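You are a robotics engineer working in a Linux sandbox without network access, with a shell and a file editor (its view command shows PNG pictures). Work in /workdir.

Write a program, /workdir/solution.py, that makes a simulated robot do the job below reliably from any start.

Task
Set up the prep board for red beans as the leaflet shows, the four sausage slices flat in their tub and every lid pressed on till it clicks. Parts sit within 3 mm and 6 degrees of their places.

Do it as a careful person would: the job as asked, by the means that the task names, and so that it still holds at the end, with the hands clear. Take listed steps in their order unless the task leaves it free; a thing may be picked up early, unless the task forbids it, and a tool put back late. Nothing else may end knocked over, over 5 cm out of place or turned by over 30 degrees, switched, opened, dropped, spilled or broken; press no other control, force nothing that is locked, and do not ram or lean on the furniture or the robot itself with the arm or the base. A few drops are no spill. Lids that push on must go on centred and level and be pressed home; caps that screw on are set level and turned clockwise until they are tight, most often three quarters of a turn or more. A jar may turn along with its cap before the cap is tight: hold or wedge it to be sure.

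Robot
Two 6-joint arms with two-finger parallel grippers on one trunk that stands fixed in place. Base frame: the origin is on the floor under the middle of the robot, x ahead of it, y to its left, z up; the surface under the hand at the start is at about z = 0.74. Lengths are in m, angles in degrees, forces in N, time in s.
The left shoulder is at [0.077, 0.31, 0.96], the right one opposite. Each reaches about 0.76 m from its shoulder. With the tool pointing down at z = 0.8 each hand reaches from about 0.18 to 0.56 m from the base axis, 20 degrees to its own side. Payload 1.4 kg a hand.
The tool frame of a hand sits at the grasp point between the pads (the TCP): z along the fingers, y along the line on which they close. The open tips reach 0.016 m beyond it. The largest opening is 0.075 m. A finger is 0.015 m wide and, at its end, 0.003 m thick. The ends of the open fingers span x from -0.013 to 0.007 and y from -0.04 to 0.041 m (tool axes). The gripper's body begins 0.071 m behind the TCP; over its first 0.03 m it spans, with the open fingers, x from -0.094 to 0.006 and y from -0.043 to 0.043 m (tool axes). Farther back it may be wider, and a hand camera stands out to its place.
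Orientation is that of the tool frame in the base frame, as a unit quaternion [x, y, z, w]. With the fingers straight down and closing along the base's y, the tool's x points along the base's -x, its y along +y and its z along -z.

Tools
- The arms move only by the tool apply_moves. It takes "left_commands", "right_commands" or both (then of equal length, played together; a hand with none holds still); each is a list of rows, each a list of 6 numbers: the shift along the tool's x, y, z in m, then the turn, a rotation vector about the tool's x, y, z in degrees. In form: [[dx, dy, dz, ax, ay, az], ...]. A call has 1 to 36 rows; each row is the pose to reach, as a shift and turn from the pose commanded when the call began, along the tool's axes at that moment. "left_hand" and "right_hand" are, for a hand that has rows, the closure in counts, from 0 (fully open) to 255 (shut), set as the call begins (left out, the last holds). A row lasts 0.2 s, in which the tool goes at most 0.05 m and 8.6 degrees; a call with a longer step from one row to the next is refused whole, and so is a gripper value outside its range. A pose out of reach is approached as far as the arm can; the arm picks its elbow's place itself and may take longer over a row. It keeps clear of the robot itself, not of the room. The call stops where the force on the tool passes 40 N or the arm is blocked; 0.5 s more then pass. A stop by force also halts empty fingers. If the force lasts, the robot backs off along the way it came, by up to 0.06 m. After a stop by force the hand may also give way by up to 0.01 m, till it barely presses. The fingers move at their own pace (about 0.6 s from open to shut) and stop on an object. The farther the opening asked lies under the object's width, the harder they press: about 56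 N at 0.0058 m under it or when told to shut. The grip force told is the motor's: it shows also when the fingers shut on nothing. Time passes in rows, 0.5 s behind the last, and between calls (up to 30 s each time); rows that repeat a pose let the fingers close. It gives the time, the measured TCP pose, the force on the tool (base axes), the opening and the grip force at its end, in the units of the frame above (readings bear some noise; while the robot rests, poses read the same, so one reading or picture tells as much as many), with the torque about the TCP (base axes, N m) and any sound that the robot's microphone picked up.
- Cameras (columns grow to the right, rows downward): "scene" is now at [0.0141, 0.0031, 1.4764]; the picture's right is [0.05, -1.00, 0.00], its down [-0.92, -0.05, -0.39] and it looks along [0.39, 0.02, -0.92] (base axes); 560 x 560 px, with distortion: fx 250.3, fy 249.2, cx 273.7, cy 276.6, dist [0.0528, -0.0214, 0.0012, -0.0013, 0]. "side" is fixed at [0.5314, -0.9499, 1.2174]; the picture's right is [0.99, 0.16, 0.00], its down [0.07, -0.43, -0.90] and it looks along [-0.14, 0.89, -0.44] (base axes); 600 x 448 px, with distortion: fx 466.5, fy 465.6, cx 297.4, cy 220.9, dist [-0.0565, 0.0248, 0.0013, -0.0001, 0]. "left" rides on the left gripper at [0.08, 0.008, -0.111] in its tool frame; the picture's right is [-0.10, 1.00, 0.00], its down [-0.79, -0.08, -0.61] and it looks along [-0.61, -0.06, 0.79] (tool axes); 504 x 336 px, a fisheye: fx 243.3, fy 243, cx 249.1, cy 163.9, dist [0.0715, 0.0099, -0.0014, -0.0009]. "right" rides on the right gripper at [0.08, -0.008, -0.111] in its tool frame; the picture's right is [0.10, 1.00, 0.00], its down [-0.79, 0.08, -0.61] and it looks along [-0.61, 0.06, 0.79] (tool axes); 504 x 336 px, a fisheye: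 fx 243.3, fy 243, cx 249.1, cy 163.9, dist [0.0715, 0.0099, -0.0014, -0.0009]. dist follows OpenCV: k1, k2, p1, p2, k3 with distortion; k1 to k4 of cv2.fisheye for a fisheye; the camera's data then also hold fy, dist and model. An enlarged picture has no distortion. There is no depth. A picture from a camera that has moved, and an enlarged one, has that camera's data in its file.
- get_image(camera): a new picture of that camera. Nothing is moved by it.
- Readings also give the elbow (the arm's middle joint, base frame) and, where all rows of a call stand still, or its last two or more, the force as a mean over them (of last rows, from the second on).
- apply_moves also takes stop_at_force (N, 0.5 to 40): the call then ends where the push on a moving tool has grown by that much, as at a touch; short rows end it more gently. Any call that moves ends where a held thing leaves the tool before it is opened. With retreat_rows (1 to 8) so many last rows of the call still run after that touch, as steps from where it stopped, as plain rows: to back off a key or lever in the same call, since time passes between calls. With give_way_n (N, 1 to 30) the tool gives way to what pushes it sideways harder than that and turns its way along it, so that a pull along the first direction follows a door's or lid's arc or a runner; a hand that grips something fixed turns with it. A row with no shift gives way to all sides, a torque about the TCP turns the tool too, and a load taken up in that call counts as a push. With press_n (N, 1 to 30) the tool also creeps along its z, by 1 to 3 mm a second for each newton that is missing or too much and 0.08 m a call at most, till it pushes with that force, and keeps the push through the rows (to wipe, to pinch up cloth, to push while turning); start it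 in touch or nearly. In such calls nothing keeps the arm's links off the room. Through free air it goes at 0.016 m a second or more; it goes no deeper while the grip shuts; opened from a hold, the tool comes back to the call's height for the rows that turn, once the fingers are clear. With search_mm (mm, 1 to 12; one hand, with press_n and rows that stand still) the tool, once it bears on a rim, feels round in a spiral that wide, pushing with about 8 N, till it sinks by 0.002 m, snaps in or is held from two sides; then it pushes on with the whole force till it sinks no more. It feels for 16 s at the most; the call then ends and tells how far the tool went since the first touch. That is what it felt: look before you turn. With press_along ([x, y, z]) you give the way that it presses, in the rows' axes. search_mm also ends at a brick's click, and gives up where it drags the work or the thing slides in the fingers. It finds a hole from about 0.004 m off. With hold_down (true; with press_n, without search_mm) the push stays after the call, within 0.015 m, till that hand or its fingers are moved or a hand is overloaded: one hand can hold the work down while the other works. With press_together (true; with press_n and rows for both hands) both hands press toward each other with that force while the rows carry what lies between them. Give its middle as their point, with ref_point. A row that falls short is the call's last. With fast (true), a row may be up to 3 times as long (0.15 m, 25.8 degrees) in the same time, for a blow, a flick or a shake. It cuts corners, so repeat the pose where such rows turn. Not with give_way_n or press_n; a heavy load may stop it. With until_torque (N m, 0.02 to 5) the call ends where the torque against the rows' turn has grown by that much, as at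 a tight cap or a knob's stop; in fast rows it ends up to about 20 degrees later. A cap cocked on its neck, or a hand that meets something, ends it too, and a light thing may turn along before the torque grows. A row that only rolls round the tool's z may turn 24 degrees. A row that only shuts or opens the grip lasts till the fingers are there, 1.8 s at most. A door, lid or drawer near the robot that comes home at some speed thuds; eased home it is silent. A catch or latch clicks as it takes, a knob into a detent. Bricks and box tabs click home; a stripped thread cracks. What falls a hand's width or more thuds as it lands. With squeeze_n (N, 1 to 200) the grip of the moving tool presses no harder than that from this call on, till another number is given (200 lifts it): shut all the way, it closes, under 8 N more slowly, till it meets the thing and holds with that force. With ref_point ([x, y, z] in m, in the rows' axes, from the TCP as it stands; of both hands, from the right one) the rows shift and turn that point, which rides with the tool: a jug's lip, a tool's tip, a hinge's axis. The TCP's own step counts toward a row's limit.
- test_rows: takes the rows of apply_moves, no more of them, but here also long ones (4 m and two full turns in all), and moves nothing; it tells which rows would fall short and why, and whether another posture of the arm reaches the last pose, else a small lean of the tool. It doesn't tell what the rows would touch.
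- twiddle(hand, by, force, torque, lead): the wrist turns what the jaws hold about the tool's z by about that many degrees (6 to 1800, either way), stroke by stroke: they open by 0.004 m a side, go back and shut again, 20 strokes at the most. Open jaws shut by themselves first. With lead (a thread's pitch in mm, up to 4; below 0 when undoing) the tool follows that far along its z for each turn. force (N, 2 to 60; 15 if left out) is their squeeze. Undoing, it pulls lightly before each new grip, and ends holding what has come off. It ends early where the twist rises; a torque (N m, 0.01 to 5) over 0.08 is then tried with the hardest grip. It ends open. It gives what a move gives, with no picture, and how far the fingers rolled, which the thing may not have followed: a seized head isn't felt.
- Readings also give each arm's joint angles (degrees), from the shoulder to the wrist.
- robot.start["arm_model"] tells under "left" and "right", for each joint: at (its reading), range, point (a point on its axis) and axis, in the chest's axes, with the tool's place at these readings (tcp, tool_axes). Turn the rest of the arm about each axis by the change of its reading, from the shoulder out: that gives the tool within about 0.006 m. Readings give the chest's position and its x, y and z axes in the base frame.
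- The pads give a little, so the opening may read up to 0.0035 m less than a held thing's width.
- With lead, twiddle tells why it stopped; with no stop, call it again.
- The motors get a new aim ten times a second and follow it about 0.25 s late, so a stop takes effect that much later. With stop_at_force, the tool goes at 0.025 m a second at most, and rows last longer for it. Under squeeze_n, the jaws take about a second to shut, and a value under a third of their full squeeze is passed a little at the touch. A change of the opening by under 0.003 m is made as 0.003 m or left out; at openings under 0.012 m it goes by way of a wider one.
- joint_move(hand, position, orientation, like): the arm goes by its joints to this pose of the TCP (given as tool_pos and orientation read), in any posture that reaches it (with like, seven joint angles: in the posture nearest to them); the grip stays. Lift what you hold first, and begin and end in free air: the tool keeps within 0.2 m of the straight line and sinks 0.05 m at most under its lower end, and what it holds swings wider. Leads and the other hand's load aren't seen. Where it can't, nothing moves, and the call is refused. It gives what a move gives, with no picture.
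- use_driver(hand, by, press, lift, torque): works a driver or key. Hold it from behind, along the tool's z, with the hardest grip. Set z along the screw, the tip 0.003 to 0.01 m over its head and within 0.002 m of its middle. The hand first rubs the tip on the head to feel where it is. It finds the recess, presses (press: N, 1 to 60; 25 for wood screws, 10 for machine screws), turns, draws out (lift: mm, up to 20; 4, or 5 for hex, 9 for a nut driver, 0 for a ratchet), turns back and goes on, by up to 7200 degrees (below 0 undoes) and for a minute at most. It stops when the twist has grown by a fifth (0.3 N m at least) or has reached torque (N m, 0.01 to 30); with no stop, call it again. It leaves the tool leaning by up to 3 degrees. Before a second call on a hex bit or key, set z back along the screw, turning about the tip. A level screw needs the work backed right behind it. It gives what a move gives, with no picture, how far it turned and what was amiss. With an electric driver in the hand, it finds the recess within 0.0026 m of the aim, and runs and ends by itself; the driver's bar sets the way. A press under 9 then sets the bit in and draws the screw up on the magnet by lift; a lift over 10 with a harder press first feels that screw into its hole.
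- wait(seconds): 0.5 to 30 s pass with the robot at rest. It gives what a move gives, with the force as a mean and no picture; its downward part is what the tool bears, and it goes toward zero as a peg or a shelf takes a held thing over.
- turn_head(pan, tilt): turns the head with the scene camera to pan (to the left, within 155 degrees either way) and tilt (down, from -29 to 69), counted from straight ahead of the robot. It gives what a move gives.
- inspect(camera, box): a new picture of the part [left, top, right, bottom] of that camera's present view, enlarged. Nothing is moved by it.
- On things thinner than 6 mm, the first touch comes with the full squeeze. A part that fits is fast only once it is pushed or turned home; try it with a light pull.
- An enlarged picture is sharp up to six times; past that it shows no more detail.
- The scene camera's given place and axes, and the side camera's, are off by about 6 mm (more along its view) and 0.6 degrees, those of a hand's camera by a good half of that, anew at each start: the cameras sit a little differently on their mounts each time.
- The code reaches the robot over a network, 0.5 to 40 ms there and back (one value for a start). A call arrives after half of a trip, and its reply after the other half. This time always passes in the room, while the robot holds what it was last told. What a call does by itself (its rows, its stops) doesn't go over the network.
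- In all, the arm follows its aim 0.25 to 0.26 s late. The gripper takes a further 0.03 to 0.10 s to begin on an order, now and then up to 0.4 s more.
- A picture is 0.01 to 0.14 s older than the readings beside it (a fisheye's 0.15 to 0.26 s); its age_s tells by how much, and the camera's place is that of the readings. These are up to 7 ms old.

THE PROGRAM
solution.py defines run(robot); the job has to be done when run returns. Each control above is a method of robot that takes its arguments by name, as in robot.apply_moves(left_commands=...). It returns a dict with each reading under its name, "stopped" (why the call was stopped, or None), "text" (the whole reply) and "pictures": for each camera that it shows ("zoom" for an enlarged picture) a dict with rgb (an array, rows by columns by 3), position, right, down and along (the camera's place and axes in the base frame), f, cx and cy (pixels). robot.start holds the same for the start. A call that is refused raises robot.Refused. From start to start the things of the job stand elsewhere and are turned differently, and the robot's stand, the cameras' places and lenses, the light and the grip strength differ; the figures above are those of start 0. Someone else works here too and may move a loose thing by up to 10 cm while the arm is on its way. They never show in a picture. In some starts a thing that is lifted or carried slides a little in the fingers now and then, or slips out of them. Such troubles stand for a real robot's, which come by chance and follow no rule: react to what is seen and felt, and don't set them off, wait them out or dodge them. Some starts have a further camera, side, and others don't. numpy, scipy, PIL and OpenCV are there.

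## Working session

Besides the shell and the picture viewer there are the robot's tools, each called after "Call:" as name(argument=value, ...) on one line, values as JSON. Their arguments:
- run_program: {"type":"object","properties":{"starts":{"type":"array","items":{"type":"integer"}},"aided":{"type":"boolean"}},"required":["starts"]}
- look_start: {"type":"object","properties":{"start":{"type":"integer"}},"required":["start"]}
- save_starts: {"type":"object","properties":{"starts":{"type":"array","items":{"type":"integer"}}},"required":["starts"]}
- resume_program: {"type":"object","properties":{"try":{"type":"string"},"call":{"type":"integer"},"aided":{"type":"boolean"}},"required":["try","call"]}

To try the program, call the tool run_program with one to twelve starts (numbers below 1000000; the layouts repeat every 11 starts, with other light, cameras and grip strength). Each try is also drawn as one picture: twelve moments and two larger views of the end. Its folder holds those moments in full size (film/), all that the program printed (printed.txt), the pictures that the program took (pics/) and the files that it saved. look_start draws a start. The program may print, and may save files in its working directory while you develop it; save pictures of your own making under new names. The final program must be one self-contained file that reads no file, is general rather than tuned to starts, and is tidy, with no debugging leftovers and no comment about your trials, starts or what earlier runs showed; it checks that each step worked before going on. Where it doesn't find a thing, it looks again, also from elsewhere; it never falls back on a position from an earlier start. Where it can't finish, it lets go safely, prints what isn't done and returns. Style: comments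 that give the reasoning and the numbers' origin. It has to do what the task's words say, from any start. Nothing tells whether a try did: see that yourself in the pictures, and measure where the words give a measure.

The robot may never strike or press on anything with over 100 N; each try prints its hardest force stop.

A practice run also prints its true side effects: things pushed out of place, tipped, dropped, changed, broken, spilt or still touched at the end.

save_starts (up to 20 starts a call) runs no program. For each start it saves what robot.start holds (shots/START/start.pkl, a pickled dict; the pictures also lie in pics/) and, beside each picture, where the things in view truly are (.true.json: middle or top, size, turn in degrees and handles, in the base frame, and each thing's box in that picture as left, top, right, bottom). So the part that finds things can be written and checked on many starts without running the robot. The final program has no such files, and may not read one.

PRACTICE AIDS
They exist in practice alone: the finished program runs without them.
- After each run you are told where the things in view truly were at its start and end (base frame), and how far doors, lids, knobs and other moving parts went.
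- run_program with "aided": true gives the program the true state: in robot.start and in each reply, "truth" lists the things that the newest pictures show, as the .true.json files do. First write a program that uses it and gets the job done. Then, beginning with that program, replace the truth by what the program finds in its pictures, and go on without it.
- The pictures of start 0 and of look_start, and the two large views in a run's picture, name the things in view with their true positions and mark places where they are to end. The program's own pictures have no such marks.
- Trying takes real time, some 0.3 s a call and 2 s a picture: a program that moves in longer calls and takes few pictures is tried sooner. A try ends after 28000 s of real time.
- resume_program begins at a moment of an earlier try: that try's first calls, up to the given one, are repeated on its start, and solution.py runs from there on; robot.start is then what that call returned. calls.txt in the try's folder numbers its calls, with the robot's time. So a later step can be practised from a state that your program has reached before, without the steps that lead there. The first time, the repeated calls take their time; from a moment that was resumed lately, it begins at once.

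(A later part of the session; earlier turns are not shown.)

```bash
cd /workdir; cat src/s6*.py; 
```

```text
# ---------------------------------------------------------------------------
# Driving an arm
# ---------------------------------------------------------------------------

# Steps per row of 0.2 s; apply_moves allows 0.05 m and 8.6 degrees.
BRISK, GENTLE, CREEP = 0.035, 0.01, 0.003
ROW_TURN = 7 * DEG
# Joints that turn fast trail unevenly, so that the hand dips by centimetres. Near the
# table they keep to a pace at which it dips by 5 mm at most: heights, and turns per row.
JOINT_PACE = (0.92, 1.05), (2.5 * DEG, 7 * DEG)
MOST_ROWS = 36


class Trouble(Exception):
    """A step has not gone as planned."""


class Hand:
    """One arm with its gripper and camera. All poses given to it are true ones."""

    def __init__(self, robot, side):
        self.robot, self.side = robot, side
        self.calibration = Calibration(side)
        self.mount, self.mount_doubt = camera_mount(side), spread(0.003, 0.35 * DEG)
        self.held, self.in_hand, self.suspected = None, None, None
        self.held_width, self.clicks = 0.0, 0
        self.read(robot.start)
        self.command = self.reading

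    def read(self, reply):
        side = self.side
        self.reply = reply
        self.reading = Pose(reply[f'{side}_tool_pos'], Rotation.from_quat(reply[f'{side}_orientation']).as_matrix())
        self.opening = reply[f'{side}_width']
        self.force = np.array(reply.get(f'{side}_mean force', reply[f'{side}_contact_force']))
        self.clicks += any(word in str(reply.get('heard')) for word in ('snap', 'click'))

    @property
    def pose(self):
        return self.calibration.true_pose(self.reading)

    @property
    def load(self):
        """Points on what the hand holds, in the tool frame."""
        if not self.held:
            return np.zeros((0, 3))
        return Part(self.held.kind, self.held.colour, self.in_hand).hull()

    @property
    def business_end(self):
        """The held part's foot, or else the fingertips, in the tool frame."""
        return self.in_hand.p if self.held else np.array([0, 0, TIP])

    def command_for(self, pose, push=(0, 0, 0)):
        """The command that brings the tool to a pose, where it pushes with the force push.

        The joints yield, the wrist's above all, so that a deeper aim alone would also push
        sideways. Each joint is aimed off by just what it will yield to that force."""
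        q = self.calibration.confine(self.calibration.joints_for(pose))
        frames = arm_frames(self.side, q)
        tip = frames[-1].world(self.business_end)
        levers = np.array([np.cross(frame.R[:, axis], tip - frame.p) for frame, axis in zip(frames, JOINT_AXES)])
        return arm_frames(self.side, self.calibration.confine(q + levers @ push / JOINT_STIFFNESS))[-1]

    def send(self, commands, opening=None, pace=BRISK, rest=2, lag=math.inf, **options):
        """Goes through commanded poses in straight lines, at most pace a row, and stays for rest rows.

        With stop_at_force it returns whether it touched something. Any other stop is
        trouble, and so is ending over lag short of the command."""
        poses = [self.command]
        for end in commands:
            start = poses[-1]
            step = start.step_to(end)
            bend = np.abs(solve_arm(self.side, end) - solve_arm(self.side, start))[1:4].max()
            count = math.ceil(max(norm(step[:3]) / pace, norm(step[3:]) / ROW_TURN, 1e-9,
                                  bend / np.interp(min(start.p[2], end.p[2]), *JOINT_PACE)))
            poses += [start.toward(end, (i + 1) / count) for i in range(count)]
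        poses = poses[1:] + poses[-1:] * rest
        if opening is not None:
            options[f'{self.side}_hand'] = int(round(255 * (1 - opening / FULL_OPENING)))
        for first in range(0, len(poses), MOST_ROWS):
            batch = poses[first:first + MOST_ROWS]
            steps = [self.command.inverse() @ pose for pose in batch]
            rows = [[*step.p, *np.degrees(rotvec(step.R))] for step in steps]
            self.read(self.robot.apply_moves(**{f'{self.side}_commands': rows}, **options))
            reason = self.reply['stopped']
            if reason:
                # The reply tells where a stop has left the robot's command.
                way = [a.toward(b, share) for a, b in zip([self.command] + batch, batch)
                       for share in np.linspace(0, 1, 21)]
                self.command = self.reading if 'the measured one' in reason else min(way, key=self.distance)
                if 'as much as was asked' in reason:
                    return True
                raise self.stall(reason.split(';')[0])
            self.command = batch[-1]
            if self.distance(self.command) > lag:
                # A row out of reach is the call's last, and the reply doesn't tell which it was.
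                self.command = self.reading
                raise self.stall('falls short')
        return False

    def stall(self, what):
        """The trouble of a stop. Near the end of the elbow's or the wrist's range, that is cut shorter."""
        q, (low, high) = solve_arm(self.side, self.reading), self.calibration.ranges()
        spare = min(q[2] - low[2], high[3] - q[3])
        if spare < 8 * DEG:
            self.calibration.caution = min(self.calibration.caution + max(0.0, spare) + 4 * DEG, 12 * DEG)
        return Trouble(f'the {self.side} hand {what}')

    def distance(self, command):
        return norm(command.step_to(self.reading) * (1, 1, 1, 0.1, 0.1, 0.1))

    def follow(self, poses, pace=BRISK, **options):
        return self.send([self.command_for(pose) for pose in poses], pace=pace, lag=0.022, **options)

    def realign(self):
        """Corrects the command on record, in free air; returns whether it was wrong.

        Stops may leave the robot's command shifted and turned from it, and the next long
        move would go astray. Weight and friction alone make up to 6 mm and 1.3 degrees."""
        step = self.command.step_to(self.reading)
        wrong = norm(step[:3]) > 0.009 or norm(step[3:]) > 1.5 * DEG
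        if wrong:
            self.command = self.reading
        return wrong

    def arrive(self, route, opening):
        """Follows a route through free air, and waits till the camera can take a sharp picture."""
        self.realign()
        # A picture is up to 0.26 s old, so the soft wrist has to be at rest well before it.
        self.follow(route, rest=5, opening=opening)
        if self.realign():
            self.follow(route[-1:], rest=5)

    def settle(self, pose, tolerance, pace=GENTLE, **options):
        """Goes to a pose close by, or till it meets something; returns how far above the pose it ends.

        Friction and weight hold the arm a little off its command. Rows count from that
        command, so shifting it on record leads all later ones on. An ever smaller part
        of the miss will do; with all of it, the sticking joints would hunt."""
        miss = pose.world(self.business_end) - self.pose.world(self.business_end)
        for share in (0.6, 0.5, 0.3, 0.3, 0):
            touched = self.follow([pose], pace, **options)
            before, miss = miss, pose.world(self.business_end) - self.pose.world(self.business_end)
            if touched:
                # Friction alone can feel like a touch, but then the hand gets farther next time.
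                if norm(miss) < 0.0045 or norm(miss - before) < 0.002:
                    break
            elif norm(miss * (1, 1, 0.5)) < tolerance:
                break
            else:
                self.command = self.command.shifted(-share * np.clip(miss, -0.005, 0.005))
        return -miss[2]

    def lower(self, pose, force):
        """Lowers the held part till it stands; returns how far above pose that is."""
        return self.settle(pose.shifted(-0.0015 * UP), math.inf, CREEP, stop_at_force=force) - 0.0015

    def press(self, touch, most):
        """Pushes straight down ever harder from the pose touch, till a click is heard or the force is most."""
        free, clicks = self.force, self.clicks
        push, felt, way = np.zeros(3), np.zeros(3), [self.command_for(touch)]
        for _ in range(14):
            push -= np.r_[np.clip(-0.5 * felt[:2], -2, 2), min(5.0, most + 1 - felt[2])]
            way.append(self.command_for(touch, push))
            self.send(way[-1:], pace=0.005, rest=3)
            felt = self.force - free
            slid = norm(self.pose.world(self.business_end) - touch.world(self.business_end)) > 0.018
            if slid or self.clicks > clicks or max(felt[2], self.force[2] - 3) > most:
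                break
        self.send(way[::-1])

    def stroke(self, poses, force):
        """Rests the fingertips on something with this force and draws it along through the poses."""
        self.send([self.command_for(poses[0], -force * UP)], pace=CREEP)
        self.send([self.command_for(pose, -force * UP) for pose in poses[1:]], pace=0.004)
        self.send([self.command_for(poses[-1].shifted(UP * 0.005))], pace=0.005)

    def nudge(self, start, shift, force):
        """Rests the fingertips on a slice at the pose start with this force, and draws it along by a small shift.

        A steep arm gives by only 0.4 mm a newton, so the push is felt for step by step.
        Sticking joints trail unevenly, so it is the readings that tell when the shift is made."""
        lead, moved, origin = UP * 0.003, np.zeros(3), None
        self.settle(start.shifted(lead), 0.001, CREEP)
        free = self.force[2]
        for _ in range(30):
            self.send([self.command_for(start.shifted(lead), -force * UP)], pace=CREEP)
            lack, tips = force + free - self.force[2], self.pose.world(self.business_end)
            if origin is None and lack < force / 2:
                origin = tips
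            if origin is not None:
                moved = (tips - origin) * (1, 1, 0)
                # It runs on a little as the push is taken off.
                if (shift - moved) @ unit(shift) < 0.0004 or lead @ unit(shift) > norm(shift) + 0.004:
                    break
                lead = lead + at_most(shift - moved, 0.001) * (lack < force / 2)
            lead = lead - UP * np.clip(0.0003 * lack, -0.001, 0.0007)
        self.send([self.command_for(start.shifted(moved + UP * 0.005))], pace=0.005)

    def carrying(self, stance, spot):
        """The tool pose at which the held part rests on a spot as the stance has it, however it has slid."""
        axes = stance.tool(spot).R @ self.in_hand.R
        axes = swing(axes[:, 2], rot_z(stance.heading) @ stance.hold.axis) @ axes
        return self.held.posed(spot, axes) @ self.in_hand.inverse()

    def grip(self, opening, rows=4, **options):
        """Moves the fingers and waits till they stand still, since they may begin late."""
        self.send([], opening, rest=rows, **options)
        for _ in range(4):
            before = self.opening
            if abs(before - opening) < 0.003:
                return
            self.send([])
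            if abs(self.opening - before) < 0.0008:
                return

    def close_on(self, part, width):
        """Shuts the fingers on a part; returns whether they hold something of about this width."""
        # A slice dents from about 7 N on, and the first touch passes the squeeze that is asked for.
        with contextlib.suppress(Trouble):
            # Pushed over from one finger to the other, a part may seem to leave them.
            self.grip(0, 7, squeeze_n=2 if part.kind == 'slice' else 15)
        if self.reply['stopped']:
            self.grip(0, 7)
        # The pads centre it and square it up.
        pose = self.pose.inverse() @ part.pose
        axis = pose.R[:, 2]
        square = unit(axis * ((0, 1, 0) if abs(axis[1]) > 0.7 else (1, 0, 1)))
        self.in_hand = Pose((pose.p + axis * part.height / 2) * (1, 0, 1) - square * part.height / 2,
                            swing(axis, square) @ pose.R)
        self.held_width = self.opening
        if width - (0.012 if part.kind == 'slice' and width > part.height else 0.005) < self.opening < width + 0.005:
            self.held = part
        return self.held is part

    def has_lost_hold(self):
        return abs(self.opening - self.held_width) > 0.008

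    def picture(self, point=None, half=140):
        """The whole picture, or an enlarged one of half pixels round a point."""
        if point is None:
            picture = self.robot.get_image(camera=self.side)['pictures'][self.side]
        else:
            lens = View(self.robot.start['pictures'][self.side], self.pose @ self.mount)
            middle = np.clip(lens.project(point), half, lens.size - half)
            box = [int(v) for v in np.r_[middle - half, middle + half]]
            picture = self.robot.inspect(camera=self.side, box=box)['pictures']['zoom']
        return View(picture)

    def see_fingers(self, view):
        """Refines the camera's place on the hand from the open fingers in a view."""
        view.pose = self.mount
        reach = 0.004 + 20 * math.sqrt(self.mount_doubt[0, 0])
        fit = Fit(view, {Fingers(self.opening): FIXED}, [], self.mount_doubt, reach)
        if fit.overall > 0.6:
            self.mount, self.mount_doubt = view.pose, fit.doubt[view] + spread(0.0002, 0)
        return fit.overall > 0.6

    def place_view(self, view, scene, point, boldness):
        """Fits the view's camera and the things in it to each other, and learns from that.

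        Returns the fit, or None if the things aren't there as expected, or would put
        the camera over boldness standard deviations from where it should be."""
        view.pose, doubt = self.calibration.expect(self.reading, self.mount)
        tool = view.pose @ self.mount.inverse()
        hide_gripper(view, tool, self.opening, 0.012 + 4 * math.sqrt(self.mount_doubt[0, 0]))
        if self.held:
            self.held.pose = tool @ self.in_hand
            view.hide(self.held.hull(0.002), 0)
        # So near, the hand's own shadow and the insides of things upset the expected contrasts.
        view.leniency = 0.4
        scene.anchor()
        others = [thing for thing in scene.things if thing is not self.held]
        things = [thing for thing in others if thing.kind != 'leaflet']
        before = [thing.pose for thing in things]
        # The angle by which the outlines may be off, for the camera's doubt and 3 mm of the things'.
        shift_doubt = np.trace(doubt[:3, :3]) + 0.003 ** 2
        blur = math.sqrt(np.trace(doubt[3:, 3:]) + shift_doubt / norm(point - view.pose.p) ** 2)
        fit = Fit(view, {thing: thing.doubt for thing in things}, others, doubt, min(2 * blur, 12 * DEG))
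        shift = self.calibration.expected.step_to(view.pose)
        plausible = shift @ np.linalg.solve(doubt, shift) < boldness ** 2
        good = fit.overall > 0.45 and fit.points_on_edge >= 25 and plausible
        for thing, pose in zip(things, before):
            # From over 0.3 m off, the head has seen it better.
            if not good or fit.support[thing] < 0.4 or fit.seen[thing] < 0.2 or norm(pose.p - view.pose.p) > 0.3:
                thing.pose = pose
        if not good:
            return None
        self.calibration.learn(self.reading, self.mount, view.pose, fit.doubt[view])
        return fit

    def see_held(self, view, scene):
        """Finds how the held part sits in the fingers; returns how much of its outline agrees.

        That is known to 2 mm, or else the part has slid. Edges behind it can
        feign a slide, so one is only suspected till a second view shows the same."""
        part, tool = self.held, view.pose @ self.mount.inverse()
        view.usable[:] = 1
        hide_gripper(view, tool, self.opening, 0.012)
        axes = np.kron(np.eye(2), tool.R)

        def attempt(slide, turn, reach):
            # The flat pads keep it centred and square; it can slide, and turn about their line.
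            part.pose = tool @ self.in_hand
            doubt = spread((slide, min(slide, 0.001), slide), (0.4 * DEG, turn, 0.4 * DEG))
            fit = Fit(view, {part: axes @ doubt @ axes.T}, scene.things, FIXED, reach)
            return fit.support[part], tool.inverse() @ part.pose

        support, in_hand = attempt(0.0018, 0.8 * DEG, 0)
        earlier, self.suspected = self.suspected, None
        if support < 0.7:
            slid = max(attempt(0.004, 5 * DEG, 2 * DEG), attempt(0.008, 12 * DEG, 5 * DEG), key=lambda pair: pair[0])
            if slid[0] > max(0.55, support + 0.15):
                if earlier and (np.abs(earlier.step_to(slid[1])) < np.repeat((0.002, 3 * DEG), 3)).all():
                    support, in_hand = slid
                else:
                    self.suspected = slid[1]
        if support > 0.35 and not self.suspected:
            self.in_hand = in_hand
        part.pose = tool @ self.in_hand
        return support
```

```bash
cd /workdir; sed -n 1,300p src/s7*.py; 
```

```text
# ---------------------------------------------------------------------------
# The job
# ---------------------------------------------------------------------------

# Push fits take up to about 25 N; the robot stops by itself at 40 N.
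LID_FORCE = 32
# Enough for the fingertips to carry a part along on the table, and short of denting a slice.
DRAG_FORCE = {'lid': 5, 'slice': 3.3}
NUDGE_FORCE = 2.3
# If all goes well, a part takes up to four moves: two stopovers, placing and pressing.
MOST_MOVES, MOST_MENDS, MOST_DRAGS, MOST_SETBACKS = 20, 20, 4, 30


class Job:

    def __init__(self, robot):
        self.robot = robot
        self.scene = Scene()
        self.hands = [Hand(robot, side) for side in SIDES]
        self.out = None  # the hand that is over the table
        self.stance = None  # the last one that it took up
        self.eye = None  # the head camera's true pose
        # A fit to a picture that shows nothing of its things fails with a ValueError.
        self.troubles = (Trouble, robot.Refused, ValueError)
        self.moves, self.mends, self.drags, self.rescues, self.presses = (collections.Counter() for _ in range(5))

    # --- Getting about -----------------------------------------------------

    def travel(self, hand, goal, opening=None):
        """Brings a hand above goal, the other one out of its way first."""
        if self.out not in (None, hand):
            self.park()
        self.out = hand
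        route = plan_route(hand, goal, Room(self.scene, [hand.held]))
        if not route:
            raise Trouble(f'the {hand.side} hand has no free way to {goal.p.round(3)}')
        here = hand.pose
        height = route[0].p[2] - here.p[2]
        if height > 0.002:
            # Slowly out of the narrow first, and the fingers move only once they are clear.
            hand.follow([here.shifted(UP * min(rise, height)) for rise in (0.004, 0.01, 0.02, 0.04)] + route[:1],
                        rest=0)
        hand.arrive(route[1:], opening)

    def park(self):
        if self.out:
            self.travel(self.out, parked(self.out.side))
            self.out = None

    # --- Looking -----------------------------------------------------------

    def head_view(self):
        """The head's whole picture, and a sharper one of the table made of three enlargements."""
        robot = self.robot
        whole = View(robot.get_image(camera='scene')['pictures']['scene'], self.eye)
        pictures = []
        for y in (0.41, 0, -0.41):
            corners = whole.project(np.array([(x, y + dy, z) for x, z in ((0.22, TABLE_Z), (0.83, 0.8))
                                              for dy in (-0.27, 0.27)]))
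            box = np.r_[np.maximum(corners.min(0), 0), np.minimum(corners.max(0), whole.size)]
            pictures.append(robot.inspect(camera='scene', box=[int(v) for v in box])['pictures']['zoom'])
        return whole, stitch(pictures, self.eye)

    def first_survey(self):
        scene = self.scene
        for hand in self.hands:
            hand.send(joint_sweep(hand.side, hand.reading, parked(hand.side)), FULL_OPENING)
        for pan, tilt in ((0, 58), (0, 50), (10, 62), (-10, 62)):
            self.robot.turn_head(pan=pan, tilt=tilt)
            self.robot.wait(seconds=0.5)
            whole, view = self.head_view()
            table = table_tone(view)
            # The head camera's stated pose is worst along its line of sight.
            scene.board = find_board(view, table, spread((0.006, 0.006, 0.012), 0.5 * DEG))
            if scene.board:
                self.eye = whole.pose = view.pose
                scene.leaflet, scene.wall = find_leaflet(view, table), find_wall(whole)
                return scene.search(view, tidy=True)
        raise Trouble('the prep board is not to be seen')

    def survey(self, least=CLEAR_FIND):
        self.park()
        _, view = self.head_view()
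        for part in self.scene.review(view):
            # Among the others on the board the head may miss it, so a hand looks closer.
            if part not in self.scene.placed or not self.confirm(part):
                self.scene.forget(part)
        self.scene.search(view, least=least)

    def stand_over(self, hand, azimuth, distance, z, turn, tilt):
        """Brings the hand over the table and returns the point under it. Angles count toward its own side."""
        mirror = SIDES[hand.side] * DEG
        point = arm_base(hand.side) * (1, 1, 0) + rot_z(azimuth * mirror) @ (distance, 0, z)
        self.travel(hand, Pose(point, tool_axes((azimuth + turn) * mirror, tilt * DEG)), FULL_OPENING)
        return np.r_[point[:2], TABLE_Z]

    def calibrate(self, hand):
        """Three views from unlike postures tell the joints' errors apart."""
        for posture in ((-35, 0.40, 0.93, 0, 15), (-30, 0.42, 0.90, 40, 10), (-15, 0.48, 0.90, -25, 35)):
            point = self.stand_over(hand, *posture)
            hand.see_fingers(hand.picture(hand.pose.p, 100))
            hand.place_view(hand.picture(), self.scene, point, 8)

    def seek(self, part):
        """Looks for a part with the head, then with the hands, which see behind things."""
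        if part.kind == 'slice':
            self.peek()
        self.survey(least=0.15)
        for turn, hand, azimuth in itertools.product((0, -40, 40), self.hands, (-40, -15, 10)):
            if part.pose is not None:
                return
            point = self.stand_over(hand, azimuth, 0.38, 0.97, turn, 20)
            view = hand.picture()
            hand.place_view(view, self.scene, point, 8)
            self.scene.search(view)

    def look(self, hand, target, point, half=140):
        """Takes a picture round a point, where the target has to be unless it is hidden, and learns from it."""
        for boldness in (5, 10, 10):
            view = hand.picture(point, half) if half else hand.picture()
            fit = hand.place_view(view, self.scene, point, boldness)
            there = target is None or fit and (fit.support[target] > 0.3 or fit.seen[target] < 0.12)
            jar, support = target, fit and target and fit.support[target] * (fit.seen[target] > 0.3)
            if hand.held:
                jar, support = hand.held, hand.see_held(view, self.scene)
            if support and support > 0.55 and jar.kind == 'jar' and not (jar.fallen or hand.suspected):
                read_label(view, jar, self.scene.things)
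            if there and not hand.suspected:
                break
            # From a little higher there are other things in front and behind.
            hand.follow([hand.pose.shifted(UP * 0.02)], rest=5)
        hand.suspected = None
        if not there:
            raise Trouble(f'the {target} is not where it was')
        return view

    def examine(self, part):
        """Brings an empty hand over a part that is in its place, and fits the part to its view.

        Returns the stance, with the fingertips on the part, and the share of its outline that agrees."""
        scene = self.scene
        room = Room(scene, [part, scene.host(part)] + scene.slices)
        options = by_cost(Stance(hand, Hold(part, tilt, 0.0, 0.0), part.pose.p, room, -2 * part.radius)
                          for hand in self.hands for tilt in TILTS if tilt > 0)
        if not options:
            raise Trouble(f'no hand gets at the {part}')
        stance = self.stance = min(options, key=lambda option: option.cost + 0.3 * (option.hand is not self.out))
        self.travel(stance.hand, stance.tool(part.pose.p).shifted(UP * 0.035), FULL_OPENING)
        view = self.look(stance.hand, scene.board, part.top)
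        poses, doubt = [part.pose], part.doubt
        if part.kind == 'lid' and part not in scene.clicked:
            # Set on over 3 mm off, a lid rides on the rim with one side, and leans 12 degrees to the other.
            poses += [part.pose.nudged(np.r_[0.004 * low + 0.002 * UP, 12 * DEG * axis]) for low, axis in zip(*ring(8))]
            doubt = spread(0.0012, (1.5 * DEG, 1.5 * DEG, 0))
        fits = []
        for part.pose in poses:
            fits.append((Fit(view, {part: doubt}, scene.things, FIXED, 0).support[part], part.pose))
        support, part.pose = max(fits, key=lambda pair: pair[0] - 0.3 * pair[1].lean)
        return stance, support

    def confirm(self, part):
        """Whether a part is in its place. Shadows and its neighbours may spoil much of its outline."""
        return self.examine(part)[1] > 0.25

    def peek(self):
        """Looks down into the slices' tub, and brings the record of what it holds in line with that."""
        scene, tub = self.scene, self.scene.tubs[-1]
        plan = plan_peek(self.hands, scene, tub, self.out)
        if not plan:
            raise Trouble(f'no hand can look into the {tub}')
        hand, tool = plan
        self.travel(hand, tool, FULL_OPENING)
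        self.look(hand, tub, tub.top, 0)
        count = scene.see_stack(self.look(hand, tub, tub.top, 60))
        inside = [part for part in scene.placed if part.kind == 'slice']
        if count < len(inside):
            scene.forget(inside[-1])
            raise Trouble(f'a {inside[-1]} does not lie flat in its tub')
        # One that was lost on the way may have fallen in.
        for part in [part for part in scene.slices if part.pose is None][:count - len(inside)]:
            part.pose, part.unsure = Pose(), False
            scene.placed.append(part)
        scene.anchor()

    def inspect(self, part):
        """Makes out how a part lies that has been dropped or has given trouble."""
        scene, near = self.scene, part.middle
        # Along its axis, the camera sees one of its ends.
        along = np.abs(np.cos(HEADINGS - direction(part.pose.R[:, 2]))) * math.sin(part.pose.lean)
        stance = plan_look(self.hands, scene, part, 2 * along)
        part.unsure = False
        if not stance:
            return
        stance.blame()
        self.travel(stance.hand, stance.tool(part.spot), FULL_OPENING)
        scene.forget(part)
        self.look(stance.hand, None, near, 0)
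        if not scene.make_out(self.look(stance.hand, None, near), part, near):
            part.pose, part.unsure = None, True
            part.mirages.append(near)

    def find_label(self, jar):
        """Looks at a jar from where an end of its label is likeliest to show, till it has been seen.

        Returns whether that could be done."""
        while not jar.label_known:
            chance = np.mean([shows_label_end(direction(jar.pose.R @ middle)) for middle in jar.label_middles()], 0)
            for heading in jar.label_looks:
                chance[np.abs(wrap(HEADINGS - heading)) < 25 * DEG] = 0
            stance = plan_look(self.hands, self.scene, jar, np.where(chance > 0.2, 3 * chance, -math.inf))
            if not stance:
                return False
            jar.label_looks.append(stance.heading)
            self.travel(stance.hand, stance.tool(jar.spot), FULL_OPENING)
            self.look(stance.hand, jar, jar.middle, 0)
            self.look(stance.hand, jar, jar.middle, 70)
        return True

    # --- Handling ----------------------------------------------------------

    def take(self, stance):
        hand, hold, part = stance.hand, stance.hold, stance.hold.part
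        self.stance = stance
        self.travel(hand, hold.grasp(stance.heading), stance.opening)
        for half in (0, 140, 140, 140):
            self.look(hand, part, part.middle, half)
            hover = hold.grasp(stance.heading).shifted(UP * (hold.depth + 0.012))
            if half and norm(hover.p - hand.pose.p) < 0.005:
                break
            hand.settle(hover, 0.003, rest=3)
        grasp = hold.grasp(stance.heading)
        hand.settle(grasp.shifted(UP * (hold.depth + 0.005)), 0.0018)
        if hand.settle(grasp, 0.0015, 0.005, stop_at_force=8) > min(0.009, 0.45 * hold.depth):
            raise Trouble(f'the fingers did not get down round the {part}')
        if not hand.close_on(part, hold.width):
            hand.grip(stance.opening)
            raise Trouble(f'the fingers did not close on the {part}')

    def line_up(self, hand, target, aim, height):
        """Brings the hand to this height over the pose aim(), which pictures of the target refine."""
        self.travel(hand, aim())
        self.look(hand, target, aim().world(hand.in_hand.p), 0)
        for _ in range(3):
            hand.settle(aim().shifted(UP * (height + 0.006)), 0.003, rest=3)
            self.look(hand, target, aim().world(hand.in_hand.p))
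            miss = hand.held.pose.step_to(aim() @ hand.in_hand)
            if norm(miss[:2]) < 0.004 and norm(miss[3:5]) < 2.5 * DEG:
                break
        hand.settle(aim().shifted(UP * height), 0.0009, CREEP)
        return aim()

    def let_go(self, stance):
        hand, part = stance.hand, stance.hand.held
        if hand.has_lost_hold():
            raise Trouble(f'the {part} has left the fingers')
        hand.grip(stance.opening)
        part.pose, hand.held = hand.pose @ hand.in_hand, None
        # Each grasp turns a jar by a degree or two.
        part.doubt_label(0.1)

    def set_down(self, stance):
        hand, part = stance.hand, stance.hand.held
        self.travel(hand, hand.carrying(stance, stance.spot))
        self.look(hand, None, stance.spot, 0)
        down = hand.carrying(stance, stance.spot)
        hand.settle(down.shifted(UP * 0.012), 0.002)
        hand.lower(down, 5)
        self.let_go(stance)
        part.pose = part.resting(np.r_[part.spot[:2], TABLE_Z], part.pose.R)
        part.doubt, part.unsure = on_table(0.003), isinstance(stance.hold, Clasp)

    def seat(self, stance):
        hand, part, scene = stance.hand, stance.hand.held, self.scene
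        planned = stance.heading

        def aim():
            if self.minds_label(part):
                axes = hand.carrying(stance, stance.spot).R @ hand.in_hand.R
                stance.heading += scene.label_turn(part, axes)
                if abs(stance.heading - planned) > 15 * DEG:
                    raise Trouble(f'the label of the {part} is not where it was thought to be')
            return hand.carrying(stance, scene.board.seat(part))

        for _ in range(3):
            if hand.lower(self.line_up(hand, scene.board, aim, Board.DEPTH + 0.004), 8) < Board.DEPTH / 2:
                return self.let_go(stance)
        raise Trouble(f'the {part} does not go into its recess')

    def fill_in(self, stance):
        hand = stance.hand
        tub = self.scene.host(hand.held)
        down = self.line_up(hand, tub, lambda: hand.carrying(stance, tub.top), 0.005)
        # Opened inside the tub's mouth, the fingertips would take hold of it.
        tips = down.world([(x, y, TIP) for x in (-0.0045, 0.007) for y in (-0.02, 0.02)])[:, 2].min()
        hand.settle(down.shifted(UP * (tub.top[2] + 0.0045 - tips)), 0.0009, CREEP)
        self.let_go(stance)
        if hand.opening < stance.opening - 0.002:
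            hand.grip(hand.opening - 0.006)

    def centre(self, part):
```

```bash
cd /workdir; sed -n 301,560p src/s7*.py; 
```

```text
        """Looks where a slice has landed in its tub, and nudges the stack if any of it lies off the axis."""
        scene = self.scene
        self.peek()
        inside = [other for other in scene.placed if other.kind == 'slice']
        # Of the 3 mm allowed, 1 is left for the tub's own play, but less with each nudge that didn't do.
        if norm(scene.stack).max() < min(0.002 + 0.0001 * self.presses[part], 0.0028):
            scene.centred = inside
            return
        stance = plan_nudge(self.hands, scene, inside[-1], self.out)
        # A stroke of 7 mm keeps the fingers off the tub's rim.
        shift = at_most(plan_shift(scene.stack, self.presses[part] < 4), 0.007)
        if not stance or norm(shift) < 0.0003:
            # It is left for the next slice to take along.
            self.moves[part] = MOST_MOVES
            return
        self.presses[part] += 1
        self.stance, hand, tub = stance, stance.hand, scene.host(part)
        self.travel(hand, stance.tool(stance.spot), FULL_OPENING)
        self.look(hand, tub, tub.top)
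        hand.grip(0, squeeze_n=40)
        start = stance.tool(tub.pose.p + UP * (TUB_FLOOR + len(inside) * SLICE_PITCH - part.height) - shift / 2)
        hand.settle(stance.tool(tub.top - UP * (part.height - 0.005) - shift / 2), 0.0015)
        hand.nudge(start, shift, NUDGE_FORCE)

    def put_on(self, stance):
        hand, lid, scene = stance.hand, stance.hand.held, self.scene
        clicks = hand.clicks
        down = self.line_up(hand, scene.host(lid), lambda: hand.carrying(stance, scene.goal(lid)), LID_RESTING + 0.003)
        hand.lower(down, 6)
        self.let_go(stance)
        self.presses[lid] = 0
        if hand.clicks > clicks:
            scene.clicked.append(lid)

    def press_home(self, lid):
        """Presses on the lid's middle with the shut fingertips; held by its rim, it would slip first."""
        scene = self.scene
        self.presses[lid] += 1
        tries = self.presses[lid]
        stance, support = self.examine(lid)
        if support < 0.35 and tries == 1:
            raise Trouble(f'the {lid} is not to be seen on its tub')
        askew = lid.pose.lean > 5 * DEG
        if tries > (2 if askew else 3):
            # It is taken off and put on anew.
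            scene.placed.remove(lid)
            lid.doubt = spread(0.002, (2 * DEG, 2 * DEG, 0))
            return
        hand, clicks = stance.hand, stance.hand.clicks
        touch, top = stance.tool(scene.goal(lid)), stance.tool(lid.pose.p)
        hand.grip(0, squeeze_n=40)
        hand.settle(touch.shifted(UP * 0.01), 0.0015)
        try:
            if askew:
                # Drawn toward its high side, it drops over the rim.
                high = -unit(lid.pose.R[:, 2] * (1, 1, 0))
                hand.stroke([top] + [top.shifted(0.012 * rot_z(veer * DEG) @ high) for veer in (0, 50, -50)], 4)
                if tries == 1:
                    return  # It is looked at again before it is pressed.
            elif tries > 1:
                hand.stroke([touch] + [touch.shifted(0.012 * radial) for radial in ring(8)[0]] + [touch], 2.5)
            hand.press(touch, LID_FORCE)
        finally:
            if hand.clicks > clicks:
                scene.clicked.append(lid)
            scene.anchor()
        if lid not in scene.clicked:
            raise Trouble(f'the {lid} has not clicked')

    def draw_in(self, drag, part):
        hand = drag.hand
        self.drags[part] += 1
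        self.travel(hand, drag.tool(part.pose.p, part.height), FULL_OPENING)
        self.look(hand, part, part.middle)
        hand.grip(0, squeeze_n=40)
        on = drag.tool(part.pose.p, part.height)
        hand.settle(on.shifted(UP * 0.012), 0.002)
        hand.stroke([on.shifted(drag.pull * share) for share in np.linspace(0, 1, 6)],
                    DRAG_FORCE[part.kind] + 0.4 * self.drags[part])
        part.pose = None
        self.survey()

    # --- The order of things -----------------------------------------------

    def carry(self, move):
        scene, part = self.scene, move.pick.hold.part
        self.take(move.pick)
        if not move.put.for_good:
            return self.set_down(move.put)
        {'tub': self.seat, 'jar': self.seat, 'slice': self.fill_in, 'lid': self.put_on}[part.kind](move.put)
        scene.placed.append(part)
        scene.anchor()
        # Of the 6 degrees allowed, 1.5 are left for the error of the look.
        if self.minds_label(part) and self.find_label(part) and abs(scene.label_turn(part, part.pose.R)) > 4.5 * DEG:
            scene.placed.remove(part)
            print(f'The label of the {part} is askew.')

    def minds_label(self, part):
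        """A jar is to show its label as on the leaflet. If that fails again and again, it goes in as it is."""
        return part.kind == 'jar' and self.moves[part] < MOST_MOVES - 6

    def tidy_up(self):
        """Makes one move for a part that is not ready to be taken; returns whether there was one."""
        scene, hands = self.scene, self.hands
        for part in (part for part in scene.loose if self.mends[part] < MOST_MENDS):
            room, action = Room(scene, [part]), None
            if part.unsure:
                action = functools.partial(self.inspect, part)
            elif part.astray:
                move = (plan_righting(hands, scene, part) if part.fallen
                        else plan_fetch(stances(hands, part, part.pose.p, room), room, part))
                action = move and functools.partial(self.carry, move)
            if not action and not part.fallen:
                # From 0.68 m on, a grasp needs a straight elbow, or the camera nearly on the
                # table. Such parts are drawn in first, while little stands in the arm's way.
                drag = self.drags[part] < MOST_DRAGS and plan_drag(hands, scene, part, 0.68)
                action = drag and functools.partial(self.draw_in, drag, part)
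            if action:
                self.mends[part] += 1
                action()
                return True
        return False

    def bring_on(self, part):
        """Makes one move that brings a part nearer to its place; returns whether there was one."""
        scene, hands = self.scene, self.hands
        if not self.minds_label(part):
            move = plan_move(hands, scene, part)
        elif self.find_label(part):
            move = plan_move(hands, scene, part, scene.label_turn(part, part.pose.R))
        else:
            room = Room(scene, [part])
            move = plan_fetch(stances(hands, part, part.pose.p, room), room, part)
        if move and move.put.for_good and self.rescues[part] < 3:
            rescue = plan_rescue(hands, scene, part)
            self.rescues[part] += bool(rescue)
            move = rescue or move
        drag = not move and self.drags[part] < MOST_DRAGS and plan_drag(hands, scene, part, 0.6)
        if move:
            self.carry(move)
        elif drag:
            self.draw_in(drag, part)
        return bool(move or drag)

    def advance(self, todo):
        """Makes one move that brings one of these parts on."""
        for part in todo:
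            if part in self.scene.placed:
                self.moves[part] += 1
                return self.press_home(part) if part.kind == 'lid' else self.centre(part)
        if self.tidy_up():
            return
        for part in (part for part in todo if part.pose is not None and not part.fallen):
            self.moves[part] += 1
            if self.bring_on(part):
                return
            self.moves[part] -= 1
        part = todo[0]
        self.moves[part] += 3
        if part.pose is None:
            return self.seek(part)
        clearing = plan_clearing(self.hands, self.scene, part)
        if not clearing:
            part.unsure = True
            raise Trouble(f'there is no way to bring the {part} to its place')
        self.carry(clearing)

    def pending(self):
        """What is left to do of the first unfinished step of the leaflet."""
        scene = self.scene
        for parts in (scene.tubs, scene.slices, scene.lids, scene.jars):
            todo = [part for part in parts if not scene.is_done(part) and self.moves[part] < MOST_MOVES
                    and scene.host(part) in scene.placed + [None]]
            if todo:
                # The hand reaches over the nearer places, so the farthest is filled first.
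                return sorted(todo, key=lambda part: -min(bearing(side, scene.goal(part))[1] for side in SIDES))
        return []

    def free_hand(self):
        """Sets down on a free place whatever the hand still holds."""
        hand = self.out
        if not hand or not hand.held:
            return
        part = hand.held
        hand.send([])
        if hand.has_lost_hold():
            hand.held, part.pose = None, None
            return
        room = Room(self.scene, [part])
        spots = free_spots(room, part)
        hold = self.stance.hold
        least = hold.cost + part.mishaps[hand.side, hold.tilt]
        # The nearest place at which the hand has ease; failing that, the nearest at all.
        for most, spot in itertools.product((least + 1, math.inf), spots[np.argsort(norm(spots - hand.pose.p))]):
            stance = Stance(hand, hold, spot, room)
            if stance.cost < most and plan_route(hand, hand.carrying(stance, spot), room):
                return self.set_down(stance)
        raise Trouble(f'there is no place to set the {part} down')

    def work(self):
        """Does the job, as far as it can be done."""
        self.first_survey()
        # The head checks on everything after each step of the leaflet, and after any trouble.
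        step, setbacks, fresh = 'tub', 0, list(self.hands)
        while setbacks < MOST_SETBACKS:
            try:
                if fresh:
                    self.calibrate(fresh.pop())
                    continue
                self.free_hand()
                todo = self.pending()
                if not todo or todo[0].kind != step:
                    self.survey()
                    todo = self.pending()
                    if not todo:
                        return
                    step = todo[0].kind
                self.advance(todo)
            except self.troubles as trouble:
                print(f'Trouble: {trouble}.')
                step, setbacks = None, setbacks + 1
                if self.stance:
                    self.stance.blame()
                    part = self.stance.hold.part
                    part.unsure = part not in self.scene.placed

    def withdraw(self):
        """Leaves the hands empty and clear of everything."""
        for _ in range(3):
            try:
                self.free_hand()
                return self.park()
            except self.troubles as trouble:
                print(f'Trouble: {trouble}.')

    def report(self):
        scene = self.scene
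        for part in scene.tubs + scene.slices + scene.lids + scene.jars:
            if not scene.is_done(part):
                last = 'has not clicked' if part.kind == 'lid' else "lies off its tub's axis"
                lack = last if part in scene.placed else 'is not in its place'
                print(f'Not done: the {part} {lack}.')


def run(robot):
    job = Job(robot)
    try:
        job.work()
    except job.troubles as trouble:
        print(f'Giving up: {trouble}.')
    finally:
        job.withdraw()
        job.report()
```

```bash
cd /workdir/dev; cat hooks.py; echo ------; cat x17.py; echo ------; cat ed.py mk.sh tidy.py; ls ../runs | tail -8
```

```text
import pickle,time as _time
np.set_printoptions(precision=4,suppress=True,linewidth=200)
MM=np.array([1e3,1e3,1e3,1/DEG,1/DEG,1/DEG])
LOG=open('log.txt','w'); REC=[]; N=[0]; VIEWS=[]
_print=print; LIMIT=[1100,1800]; T0=_time.time()
def log(*a): _print(f'[{N[0]}]',*a,file=LOG,flush=True)
def r1(v,k=1): return np.round(np.asarray(v,float),k).tolist()
class Spy:
    def __init__(s,robot): s._r=robot; s.start=robot.start; s.Refused=robot.Refused
    def __getattr__(s,n):
        f=getattr(s._r,n)
        def g(**k):
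            if N[0]>LIMIT[0] or _time.time()-T0>LIMIT[1]: log('LIMIT'); raise SystemExit('limit')
            r=f(**k); N[0]+=1
            if 'truth' in r and r['truth']: TRUTH[:]=r['truth']; track(r['truth'])
            if r.get('heard') and n!='apply_moves': log('HEARD',n,r['heard'])
            return r
        return g
TRUTH=[]; KNOWN=[]; JOB=[None]
def track(T):
    # logs true moves of things that no hand holds
    for t in T:
        c=np.array(t['centre']); same=[k for k in KNOWN if k['name']==t['name']]
        k=min(same,key=lambda k:norm(np.array(k['centre'])-c)) if same else None
        if k is None or norm(np.array(k['centre'])-c)>.003 or abs((k.get('tilt') or 0)-(t.get('tilt') or 0))>8:
            j=JOB[0]; held=j and j.out and j.out.held
            if held and norm(j.out.pose.p-c)<.05:
                continue
            if N[0]>12: log('   TRUE new place',t['name'],t['centre'],'tilt',t.get('tilt'),'nearest old',k and k['centre'])
            if k is not None and t['name'] not in('tub lid','thick sausage slice'): KNOWN.remove(k)
            KNOWN.append(t)
def save(view,things,others,name,scale=1.5):
    im=cv2.resize(view.rgb,None,fx=scale,fy=scale,interpolation=cv2.INTER_CUBIC)[...,::-1].copy()
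    tr=Trace(view,things,others); f,c,v=tr.measure(2.0)
    for u,ff,cc,vv in zip(tr.pixels,f,c,v):
        if vv: cv2.circle(im,tuple((((u+.5)*scale-.5)*8).astype(int)),8,(255,255,0) if cc>.2 and abs(ff)<1.2 else (255,0,255),-1,shift=3)
    cv2.putText(im,name,(5,20),0,.7,(0,0,255),2); cv2.imwrite(name+'.jpg',im)
def wrapm(cls,name,after=None,before=None):
    f=getattr(cls,name)
    def g(self,*a,**k):
        if before: before(self,*a,**k)
        r=f(self,*a,**k)
        if after: after(self,r,*a,**k)
        return r
    setattr(cls,name,g)
def _send(h,r,commands,opening=None,*a,**k):
    rp=h.reply; extra=[l for l in rp['text'].split('\n') if l.split(':')[0].strip() not in rp and 'truth' not in l[:12] and not l.startswith(('head','stopped'))]
    log(f"  {h.side[0]} send n={len(commands)} t={rp['time']} {k or ''} op={opening} z={h.pose.p[2]:.4f} err={r1((commands[-1] if commands else h.command).step_to(h.reading)*MM)} F={r1(h.force)} w={h.opening} g={rp[h.side+'_grip_force']}",'TOUCH' if r else '',*[e[:200] for e in extra],*[f'{k}={rp[k]}' for k in rp if 'sound' in k or 'heard' in k])
    if commands: REC.append((N[0],h.side,commands[-1].p,commands[-1].R,h.reading.p,h.reading.R,h.force,rp[h.side+'_ft_torque'],rp[h.side+'_joint angles'],r))
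wrapm(Hand,'send',_send)
def _pv(h,f,view,scene,point,bold):
    log('  view',None if f is None else (round(float(f.overall),2),f.points_on_edge),'corr',r1(h.calibration.expected.step_to(view.pose)*MM),'' if f is None else {str(t):round(float(f.support[t]),2) for t in f.things if f.seen[t]>.4 and (f.support[t]<.5 or norm(t.pose.p-point)<.045)})
    for t in scene.parts:
        if t is not h.held and norm(t.middle-point)<.02: log('   target',t,true_err(t,scene))
    if not h.held: save(view,[t for t in scene.things if t.kind!='leaflet'],scene.things,f'v{N[0]:04d}')
wrapm(Hand,'place_view',_pv)
def _sh0(h,view,scene): h._ih=h.in_hand
def _sh(h,r,view,scene):
    log('  held',h.held,round(float(r),2),'SUSPECT '+str(r1(h._ih.step_to(h.suspected)*MM)) if h.suspected else '','change',r1(h._ih.step_to(h.in_hand)*MM),'lean',round(h.held.pose.lean/DEG,1),'foot',h.held.pose.p,true_err(h.held,scene))
    save(view,[t for t in scene.things if t.kind!='leaflet'],scene.things,f'v{N[0]:04d}')
wrapm(Hand,'see_held',_sh,_sh0)
wrapm(Hand,'see_fingers',lambda h,r,v:log('  fingers',r,r1(camera_mount(h.side).step_to(h.mount)*MM)))
def desc(st): return f"{st.hold.part} {type(st.hold).__name__} {st.hand.side} tilt {round(st.hold.tilt/DEG)} bite {st.hold.bite*1e3:.0f} rel {round(wrap(st.heading-bearing(st.hand.side,st.spot)[0])/DEG)} at {st.spot} r={bearing(st.hand.side,st.spot)[1]:.3f} cost {st.cost:.1f}"
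for _n in ('take','set_down','seat','fill_in','put_on','press_home'):
    if hasattr(Job,_n): wrapm(Job,_n,None,lambda j,st,*a,_n=_n,**k:log(_n.upper(),*a,desc(st) if isinstance(st,Stance) else st))
wrapm(Job,'draw_in',None,lambda j,d,p:log('DRAW_IN',p,p.pose.p,d.hand.side,d.pull))
wrapm(Job,'examine',lambda j,r,p:log('  examined',p,desc(r[0]),'support',round(float(r[1]),2),'lean',round(p.pose.lean/DEG),true_err(p,j.scene)))
wrapm(Hand,'stroke',None,lambda h,p,f:log('  STROKE',f))
wrapm(Job,'seek',None,lambda j,p:log('SEEK',p))
wrapm(Hand,'lower',lambda h,r,*a:log('  lower',h.held,'left',r1(r*1e3)))
wrapm(Scene,'forget',None,lambda sc,p:p.pose and log('FORGET',p,p.pose.p,p in sc.placed))
def _rv(sc,view):
    pickle.dump(dict(n=N[0],png=cv2.imencode('.png',view.rgb)[1],usable=cv2.imencode('.png',view.usable.astype(np.uint8))[1],focal=view.focal,centre=view.centre,pose=(view.pose.p,view.pose.R),parts=[None if p.pose is None else (p.pose.p,p.pose.R,p.doubt) for p in sc.all_parts],placed=[sc.all_parts.index(p) for p in sc.placed],board=(sc.board.pose.p,sc.board.pose.R,sc.board.doubt),leaflet=sc.leaflet and (sc.leaflet.pose.p,sc.leaflet.pose.R),wall=sc.wall,truth=list(KNOWN)),open(f'head{N[0]:04d}.pkl','wb'))
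wrapm(Scene,'review',lambda sc,r,v:r and log('  REVIEW doubts',[str(p) for p in r]),_rv)
def lab(j,p):
    c=true_of(p,j.scene); m=p.label_middles()
    if not c: return ''
    return f"label known={p.label_known} n={len(m)} err={wrap(direction(p.pose.R@m.mean(0))-direction(j.scene.board.pose.R[:,0])+direction(TB[0].R[:,0])-(c[1]['yaw']-90)*DEG)/DEG:.1f}"
wrapm(Job,'find_label',lambda j,r,p:log('FIND_LABEL',p,r,lab(j,p)))
wrapm(Job,'let_go',None,lambda j,st:st.hand.held.kind=='jar' and log('  letting go',lab(j,st.hand.held),'heading',round(st.heading/DEG)))
wrapm(Job,'inspect',lambda j,r,p:log('INSPECTED',p,'none' if p.pose is None else f'{p.middle} lean {p.pose.lean/DEG:.0f} dir {direction(p.pose.R[:,2])/DEG:.0f} {true_err(p,j.scene)}'),lambda j,p:log('INSPECT',p,p.middle,round(p.pose.lean/DEG)))
wrapm(Scene,'make_out',lambda sc,r,v,p,near:(log('  made out',r,p.pose and (round(float(cap_evidence(v,p,sc.things)),2),round(float(rim_contrast(v,p)),2))),p.pose and save(v,[p],sc.things,f'm{N[0]:04d}')))
def print(*a): log('PRINT',*a)
for _n in ('survey','first_survey'):
    wrapm(Job,_n,lambda j,r,*a,_n=_n,**k:log(_n.upper(),len(j.scene.parts),'missing',[str(p) for p in j.scene.all_parts if p.pose is None]))
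def dump(j):
    pickle.dump(REC,open('rec.pkl','wb'))

NAMES={('tub','yellow'):'celery tub',('tub','green'):'pepper tub',('tub','white'):'onion tub',('tub','red'):'sausage tub',('jar','orange'):'cajun seasoning jar',('jar','black'):'black pepper jar',('jar','yellow'):'bouillon jar',('jar','brown'):'thyme jar',('slice','meat'):'thick sausage slice'}
TB=[None]
def true_of(part,scene):
    b=[t for t in TRUTH if t['name']=='prep board']
    if b: TB[0]=Pose(np.array(b[0]['centre'])+[0,0,.011],rot_z(b[0]['yaw']*DEG))
    if TB[0] is None: return None
    M=scene.board.pose@TB[0].inverse()
    c=[(M.world(t['centre']),t) for t in TRUTH if t['name']==NAMES.get((part.kind,part.colour),'tub lid' if part.kind=='lid' else '')]
    return min(c,key=lambda a:norm(a[0]-part.middle)) if c else None
def true_err(part,scene):
    c=true_of(part,scene)
    return '' if c is None else f"| est-true {r1((part.middle-c[0])*1e3)} tilt {c[1].get('tilt')}"
def _keep(h,view,scene,point,bold):
    st=dict(n=N[0],png=cv2.imencode('.png',view.rgb)[1],lens={k:getattr(view,k) for k in('focal','centre','model','dist')},side=h.side,point=point,reading=(h.reading.p,h.reading.R),mount=(h.mount.p,h.mount.R),mount_doubt=h.mount_doubt,opening=h.opening,
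      cal=(h.calibration.state.copy(),h.calibration.doubt.copy(),h.calibration.last_view.p,h.calibration.last_view.R),held=scene.all_parts.index(h.held) if h.held else None,in_hand=(h.in_hand.p,h.in_hand.R) if h.held else None,
      parts=[None if p.pose is None else (p.pose.p,p.pose.R,p.doubt) for p in scene.all_parts],board=(scene.board.pose.p,scene.board.pose.R,scene.board.doubt),leaflet=scene.leaflet and (scene.leaflet.pose.p,scene.leaflet.pose.R),wall=scene.wall,truth=list(TRUTH))
    with open('views.pkl','ab') as f: pickle.dump(st,f)
wrapm(Hand,'place_view',None,_keep)

def run(robot):
    j=JOB[0]=Job(Spy(robot))
    try:
        try: j.work()
        except Trouble as t: print('Giving up',t)
        j.withdraw(); j.report()
    except Exception as e:
        import traceback; log(traceback.format_exc()); _print('CRASH',repr(e)[:200])
    finally:
        dump(j); log('END',[str(p) for p in j.scene.all_parts[1:] if not j.scene.is_done(p)])
def _stall(h,what):
    log('  STALL',what,'joints',h.reply[h.side+'_joint angles'],'model',r1(solve_arm(h.side,h.reading)/DEG),'cmd',r1(solve_arm(h.side,h.command)/DEG),'at',h.reading.p,'ranges',r1(np.array(h.calibration.ranges(JOINT_SPARE))/DEG),'state',r1(h.calibration.state[:6]/DEG),h.reply['text'][:100].replace('\n',' ') if h.reply['stopped'] else '')
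wrapm(Hand,'stall',None,_stall)
_pr=plan_route
def plan_route(hand,goal,room):
    r=_pr(hand,goal,room)
    if r: log('  route',len(r),[r1(hand.calibration.joints_for(p)/DEG,0) for p in (r[0],r[len(r)//2],r[-1])])
    return r
wrapm(Hand,'realign',lambda h,r:r and log('  REALIGN',h._st),lambda h:setattr(h,'_st',r1(h.command.step_to(h.reading)*MM)))
def _rd(h,r,reply):
    if reply.get('stopped'): log('  STOPPED',reply['stopped'][25:230])
wrapm(Hand,'read',_rd)
PK=[]
def _ss(sc,n,v):
    tub=sc.tubs[-1]; t=[t for t in TRUTH if t['name']=='sausage tub']
    S=t and sorted([(np.round((np.array(s['centre'])-t[0]['centre'])*1e3).astype(int).tolist()) for s in TRUTH if s['name']=='thick sausage slice' and norm(np.array(s['centre'])[:2]-t[0]['centre'][:2])<.01],key=lambda a:a[2])
    log('PEEK',n,r1([find_slice(v,tub,l)[0] for l in range(4)],2),r1(np.reshape(sc.stack,(-1,3))[:,:2]*1e3),'true',[a[:2] for a in S],'tub-seat',r1((tub.pose.p-sc.board.seat(tub))[:2]*1e3),'eye',r1((v.pose.p-tub.top)*1e3,0))
    PK.append(dict(n=N[0],rgb=v.rgb,focal=v.focal,centre=v.centre,pose=(v.pose.p,v.pose.R),tub=tub.pose.p,seat=sc.board.seat(tub),k=n,true=S)); pickle.dump(PK,open('peek.pkl','wb'))
wrapm(Scene,'see_stack',_ss)
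def _n0(h,start,shift,f): log('NUDGE',r1(shift[:2]*1e3),desc(JOB[0].stance)); h._tr=[]; h._s=start
def _n1(h,r,start,shift,f): log('NUDGED',' '.join(h._tr)); h._tr=None
wrapm(Hand,'nudge',_n1,_n0)
def _tr(h,r,*a,**k):
    if getattr(h,'_tr',None) is not None:
        d=(h.pose.world(h.business_end)-h._s.world(h.business_end))*1e3; h._tr.append(f'({d[0]:.1f},{d[1]:.1f},{d[2]:.1f}|{h.force[2]:.1f})')
wrapm(Hand,'send',_tr)
wrapm(Job,'fill_in',lambda j,r,st:log('DROPPED at',r1((st.hold.part.pose.p-j.scene.tubs[-1].top)*1e3)))
------
# only the red tub and the slices, half of them dropped 3.5 mm off; ends by raising, so that it never is the fallback
LIMIT[:]=[520,1150]
_RN=np.random.default_rng()
_fi=Job.fill_in; _carrying=Hand.carrying
def fill_in(self,stance):
    off=rot_z(_RN.uniform(0,6.28))@(.0035*(_RN.random()<.6),0,0); log('OFF',r1(off*1e3))
    Hand.carrying=lambda h,st,spot:_carrying(h,st,spot+off)
    try: _fi(self,stance)
    finally: Hand.carrying=_carrying
Job.fill_in=fill_in
_run=run
def run(robot):
    Job.tidy_up=lambda j,f=Job.tidy_up:(j.mends.update({l:MOST_MENDS for l in j.scene.lids+j.scene.jars+j.scene.tubs[:3]}),f(j))[1]
    def pending(j,f=Job.pending):
        for p in j.scene.tubs[:3]+j.scene.lids+j.scene.jars: j.moves[p]=MOST_MOVES
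        return f(j)
    Job.pending=pending; Job.report=lambda j:None
    _run(robot)
    raise SystemExit('experiment over')
------
def edit(path,*pairs):
    s=open(path).read()
    for a,b in pairs:
        assert s.count(a)==1,(path,s.count(a),a)
        s=s.replace(a,b)
    open(path,'w').write(s)
def between(path,a,b,new):
    s=open(path).read(); assert s.count(a)==1,(a,s.count(a)); i=s.index(a); j=s.index(b,i+1) if b else len(s)
    open(path,'w').write(s[:i]+new+s[j:])
def ed(name,a,b):
    import glob
    edit(glob.glob(f'/workdir/src/{name}*')[0],(a,b))
def bt(name,a,b,new):
    import glob
    between(glob.glob(f'/workdir/src/{name}*')[0],a,b,new)
#!/bin/bash
cd /workdir/dev && cat "$@" > ../solution.py
import ast,re,collections,glob
s=''.join(open(f).read() for f in sorted(glob.glob('/workdir/src/s*.py'))); t=ast.parse(s)
words=collections.Counter(n.id if isinstance(n,ast.Name) else n.attr for n in ast.walk(t) if isinstance(n,(ast.Name,ast.Attribute)) and isinstance(n.ctx,ast.Load))
for n in ast.walk(t):
    if isinstance(n,(ast.FunctionDef,ast.ClassDef)) and not words[n.name] and not n.name.startswith('__'): print('unused def',n.name)
    if isinstance(n,ast.Name) and isinstance(n.ctx,ast.Store) and not words[n.id] and n.id!='_': print('unused name',n.id,n.lineno)
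    if isinstance(n,ast.Attribute) and isinstance(n.ctx,ast.Store) and not words[n.attr]: print('unused attr',n.attr,n.lineno)
    if isinstance(n,(ast.Import,ast.ImportFrom)):
        for a in n.names:
            if not words[a.name]: print('unused import',a.name)
    if isinstance(n,ast.FunctionDef):
        used={m.id for m in ast.walk(n) if isinstance(m,ast.Name) and isinstance(m.ctx,ast.Load)}
        for a in n.args.args:
            if a.arg not in used and a.arg!='self': print('unused arg',n.name,a.arg)
        for m in ast.walk(n):
            if isinstance(m,ast.Name) and isinstance(m.ctx,ast.Store) and m.id not in used and m.id!='_': print('unused local',n.name,m.id)
for i,l in enumerate(s.split('\n'),1):
    if len(l)>120 or l.rstrip()!=l: print('long',i,len(l),l.strip()[:70])
print(re.findall(r'[^\n]*(?:open\(|pickle|truth|trial|\bruns?\b|\bstarts? \d)[^\n]*',s))
049_start77
050_start20012
051_start64
051_start68
051_start71
051_start73
051_start75
051_start77
```

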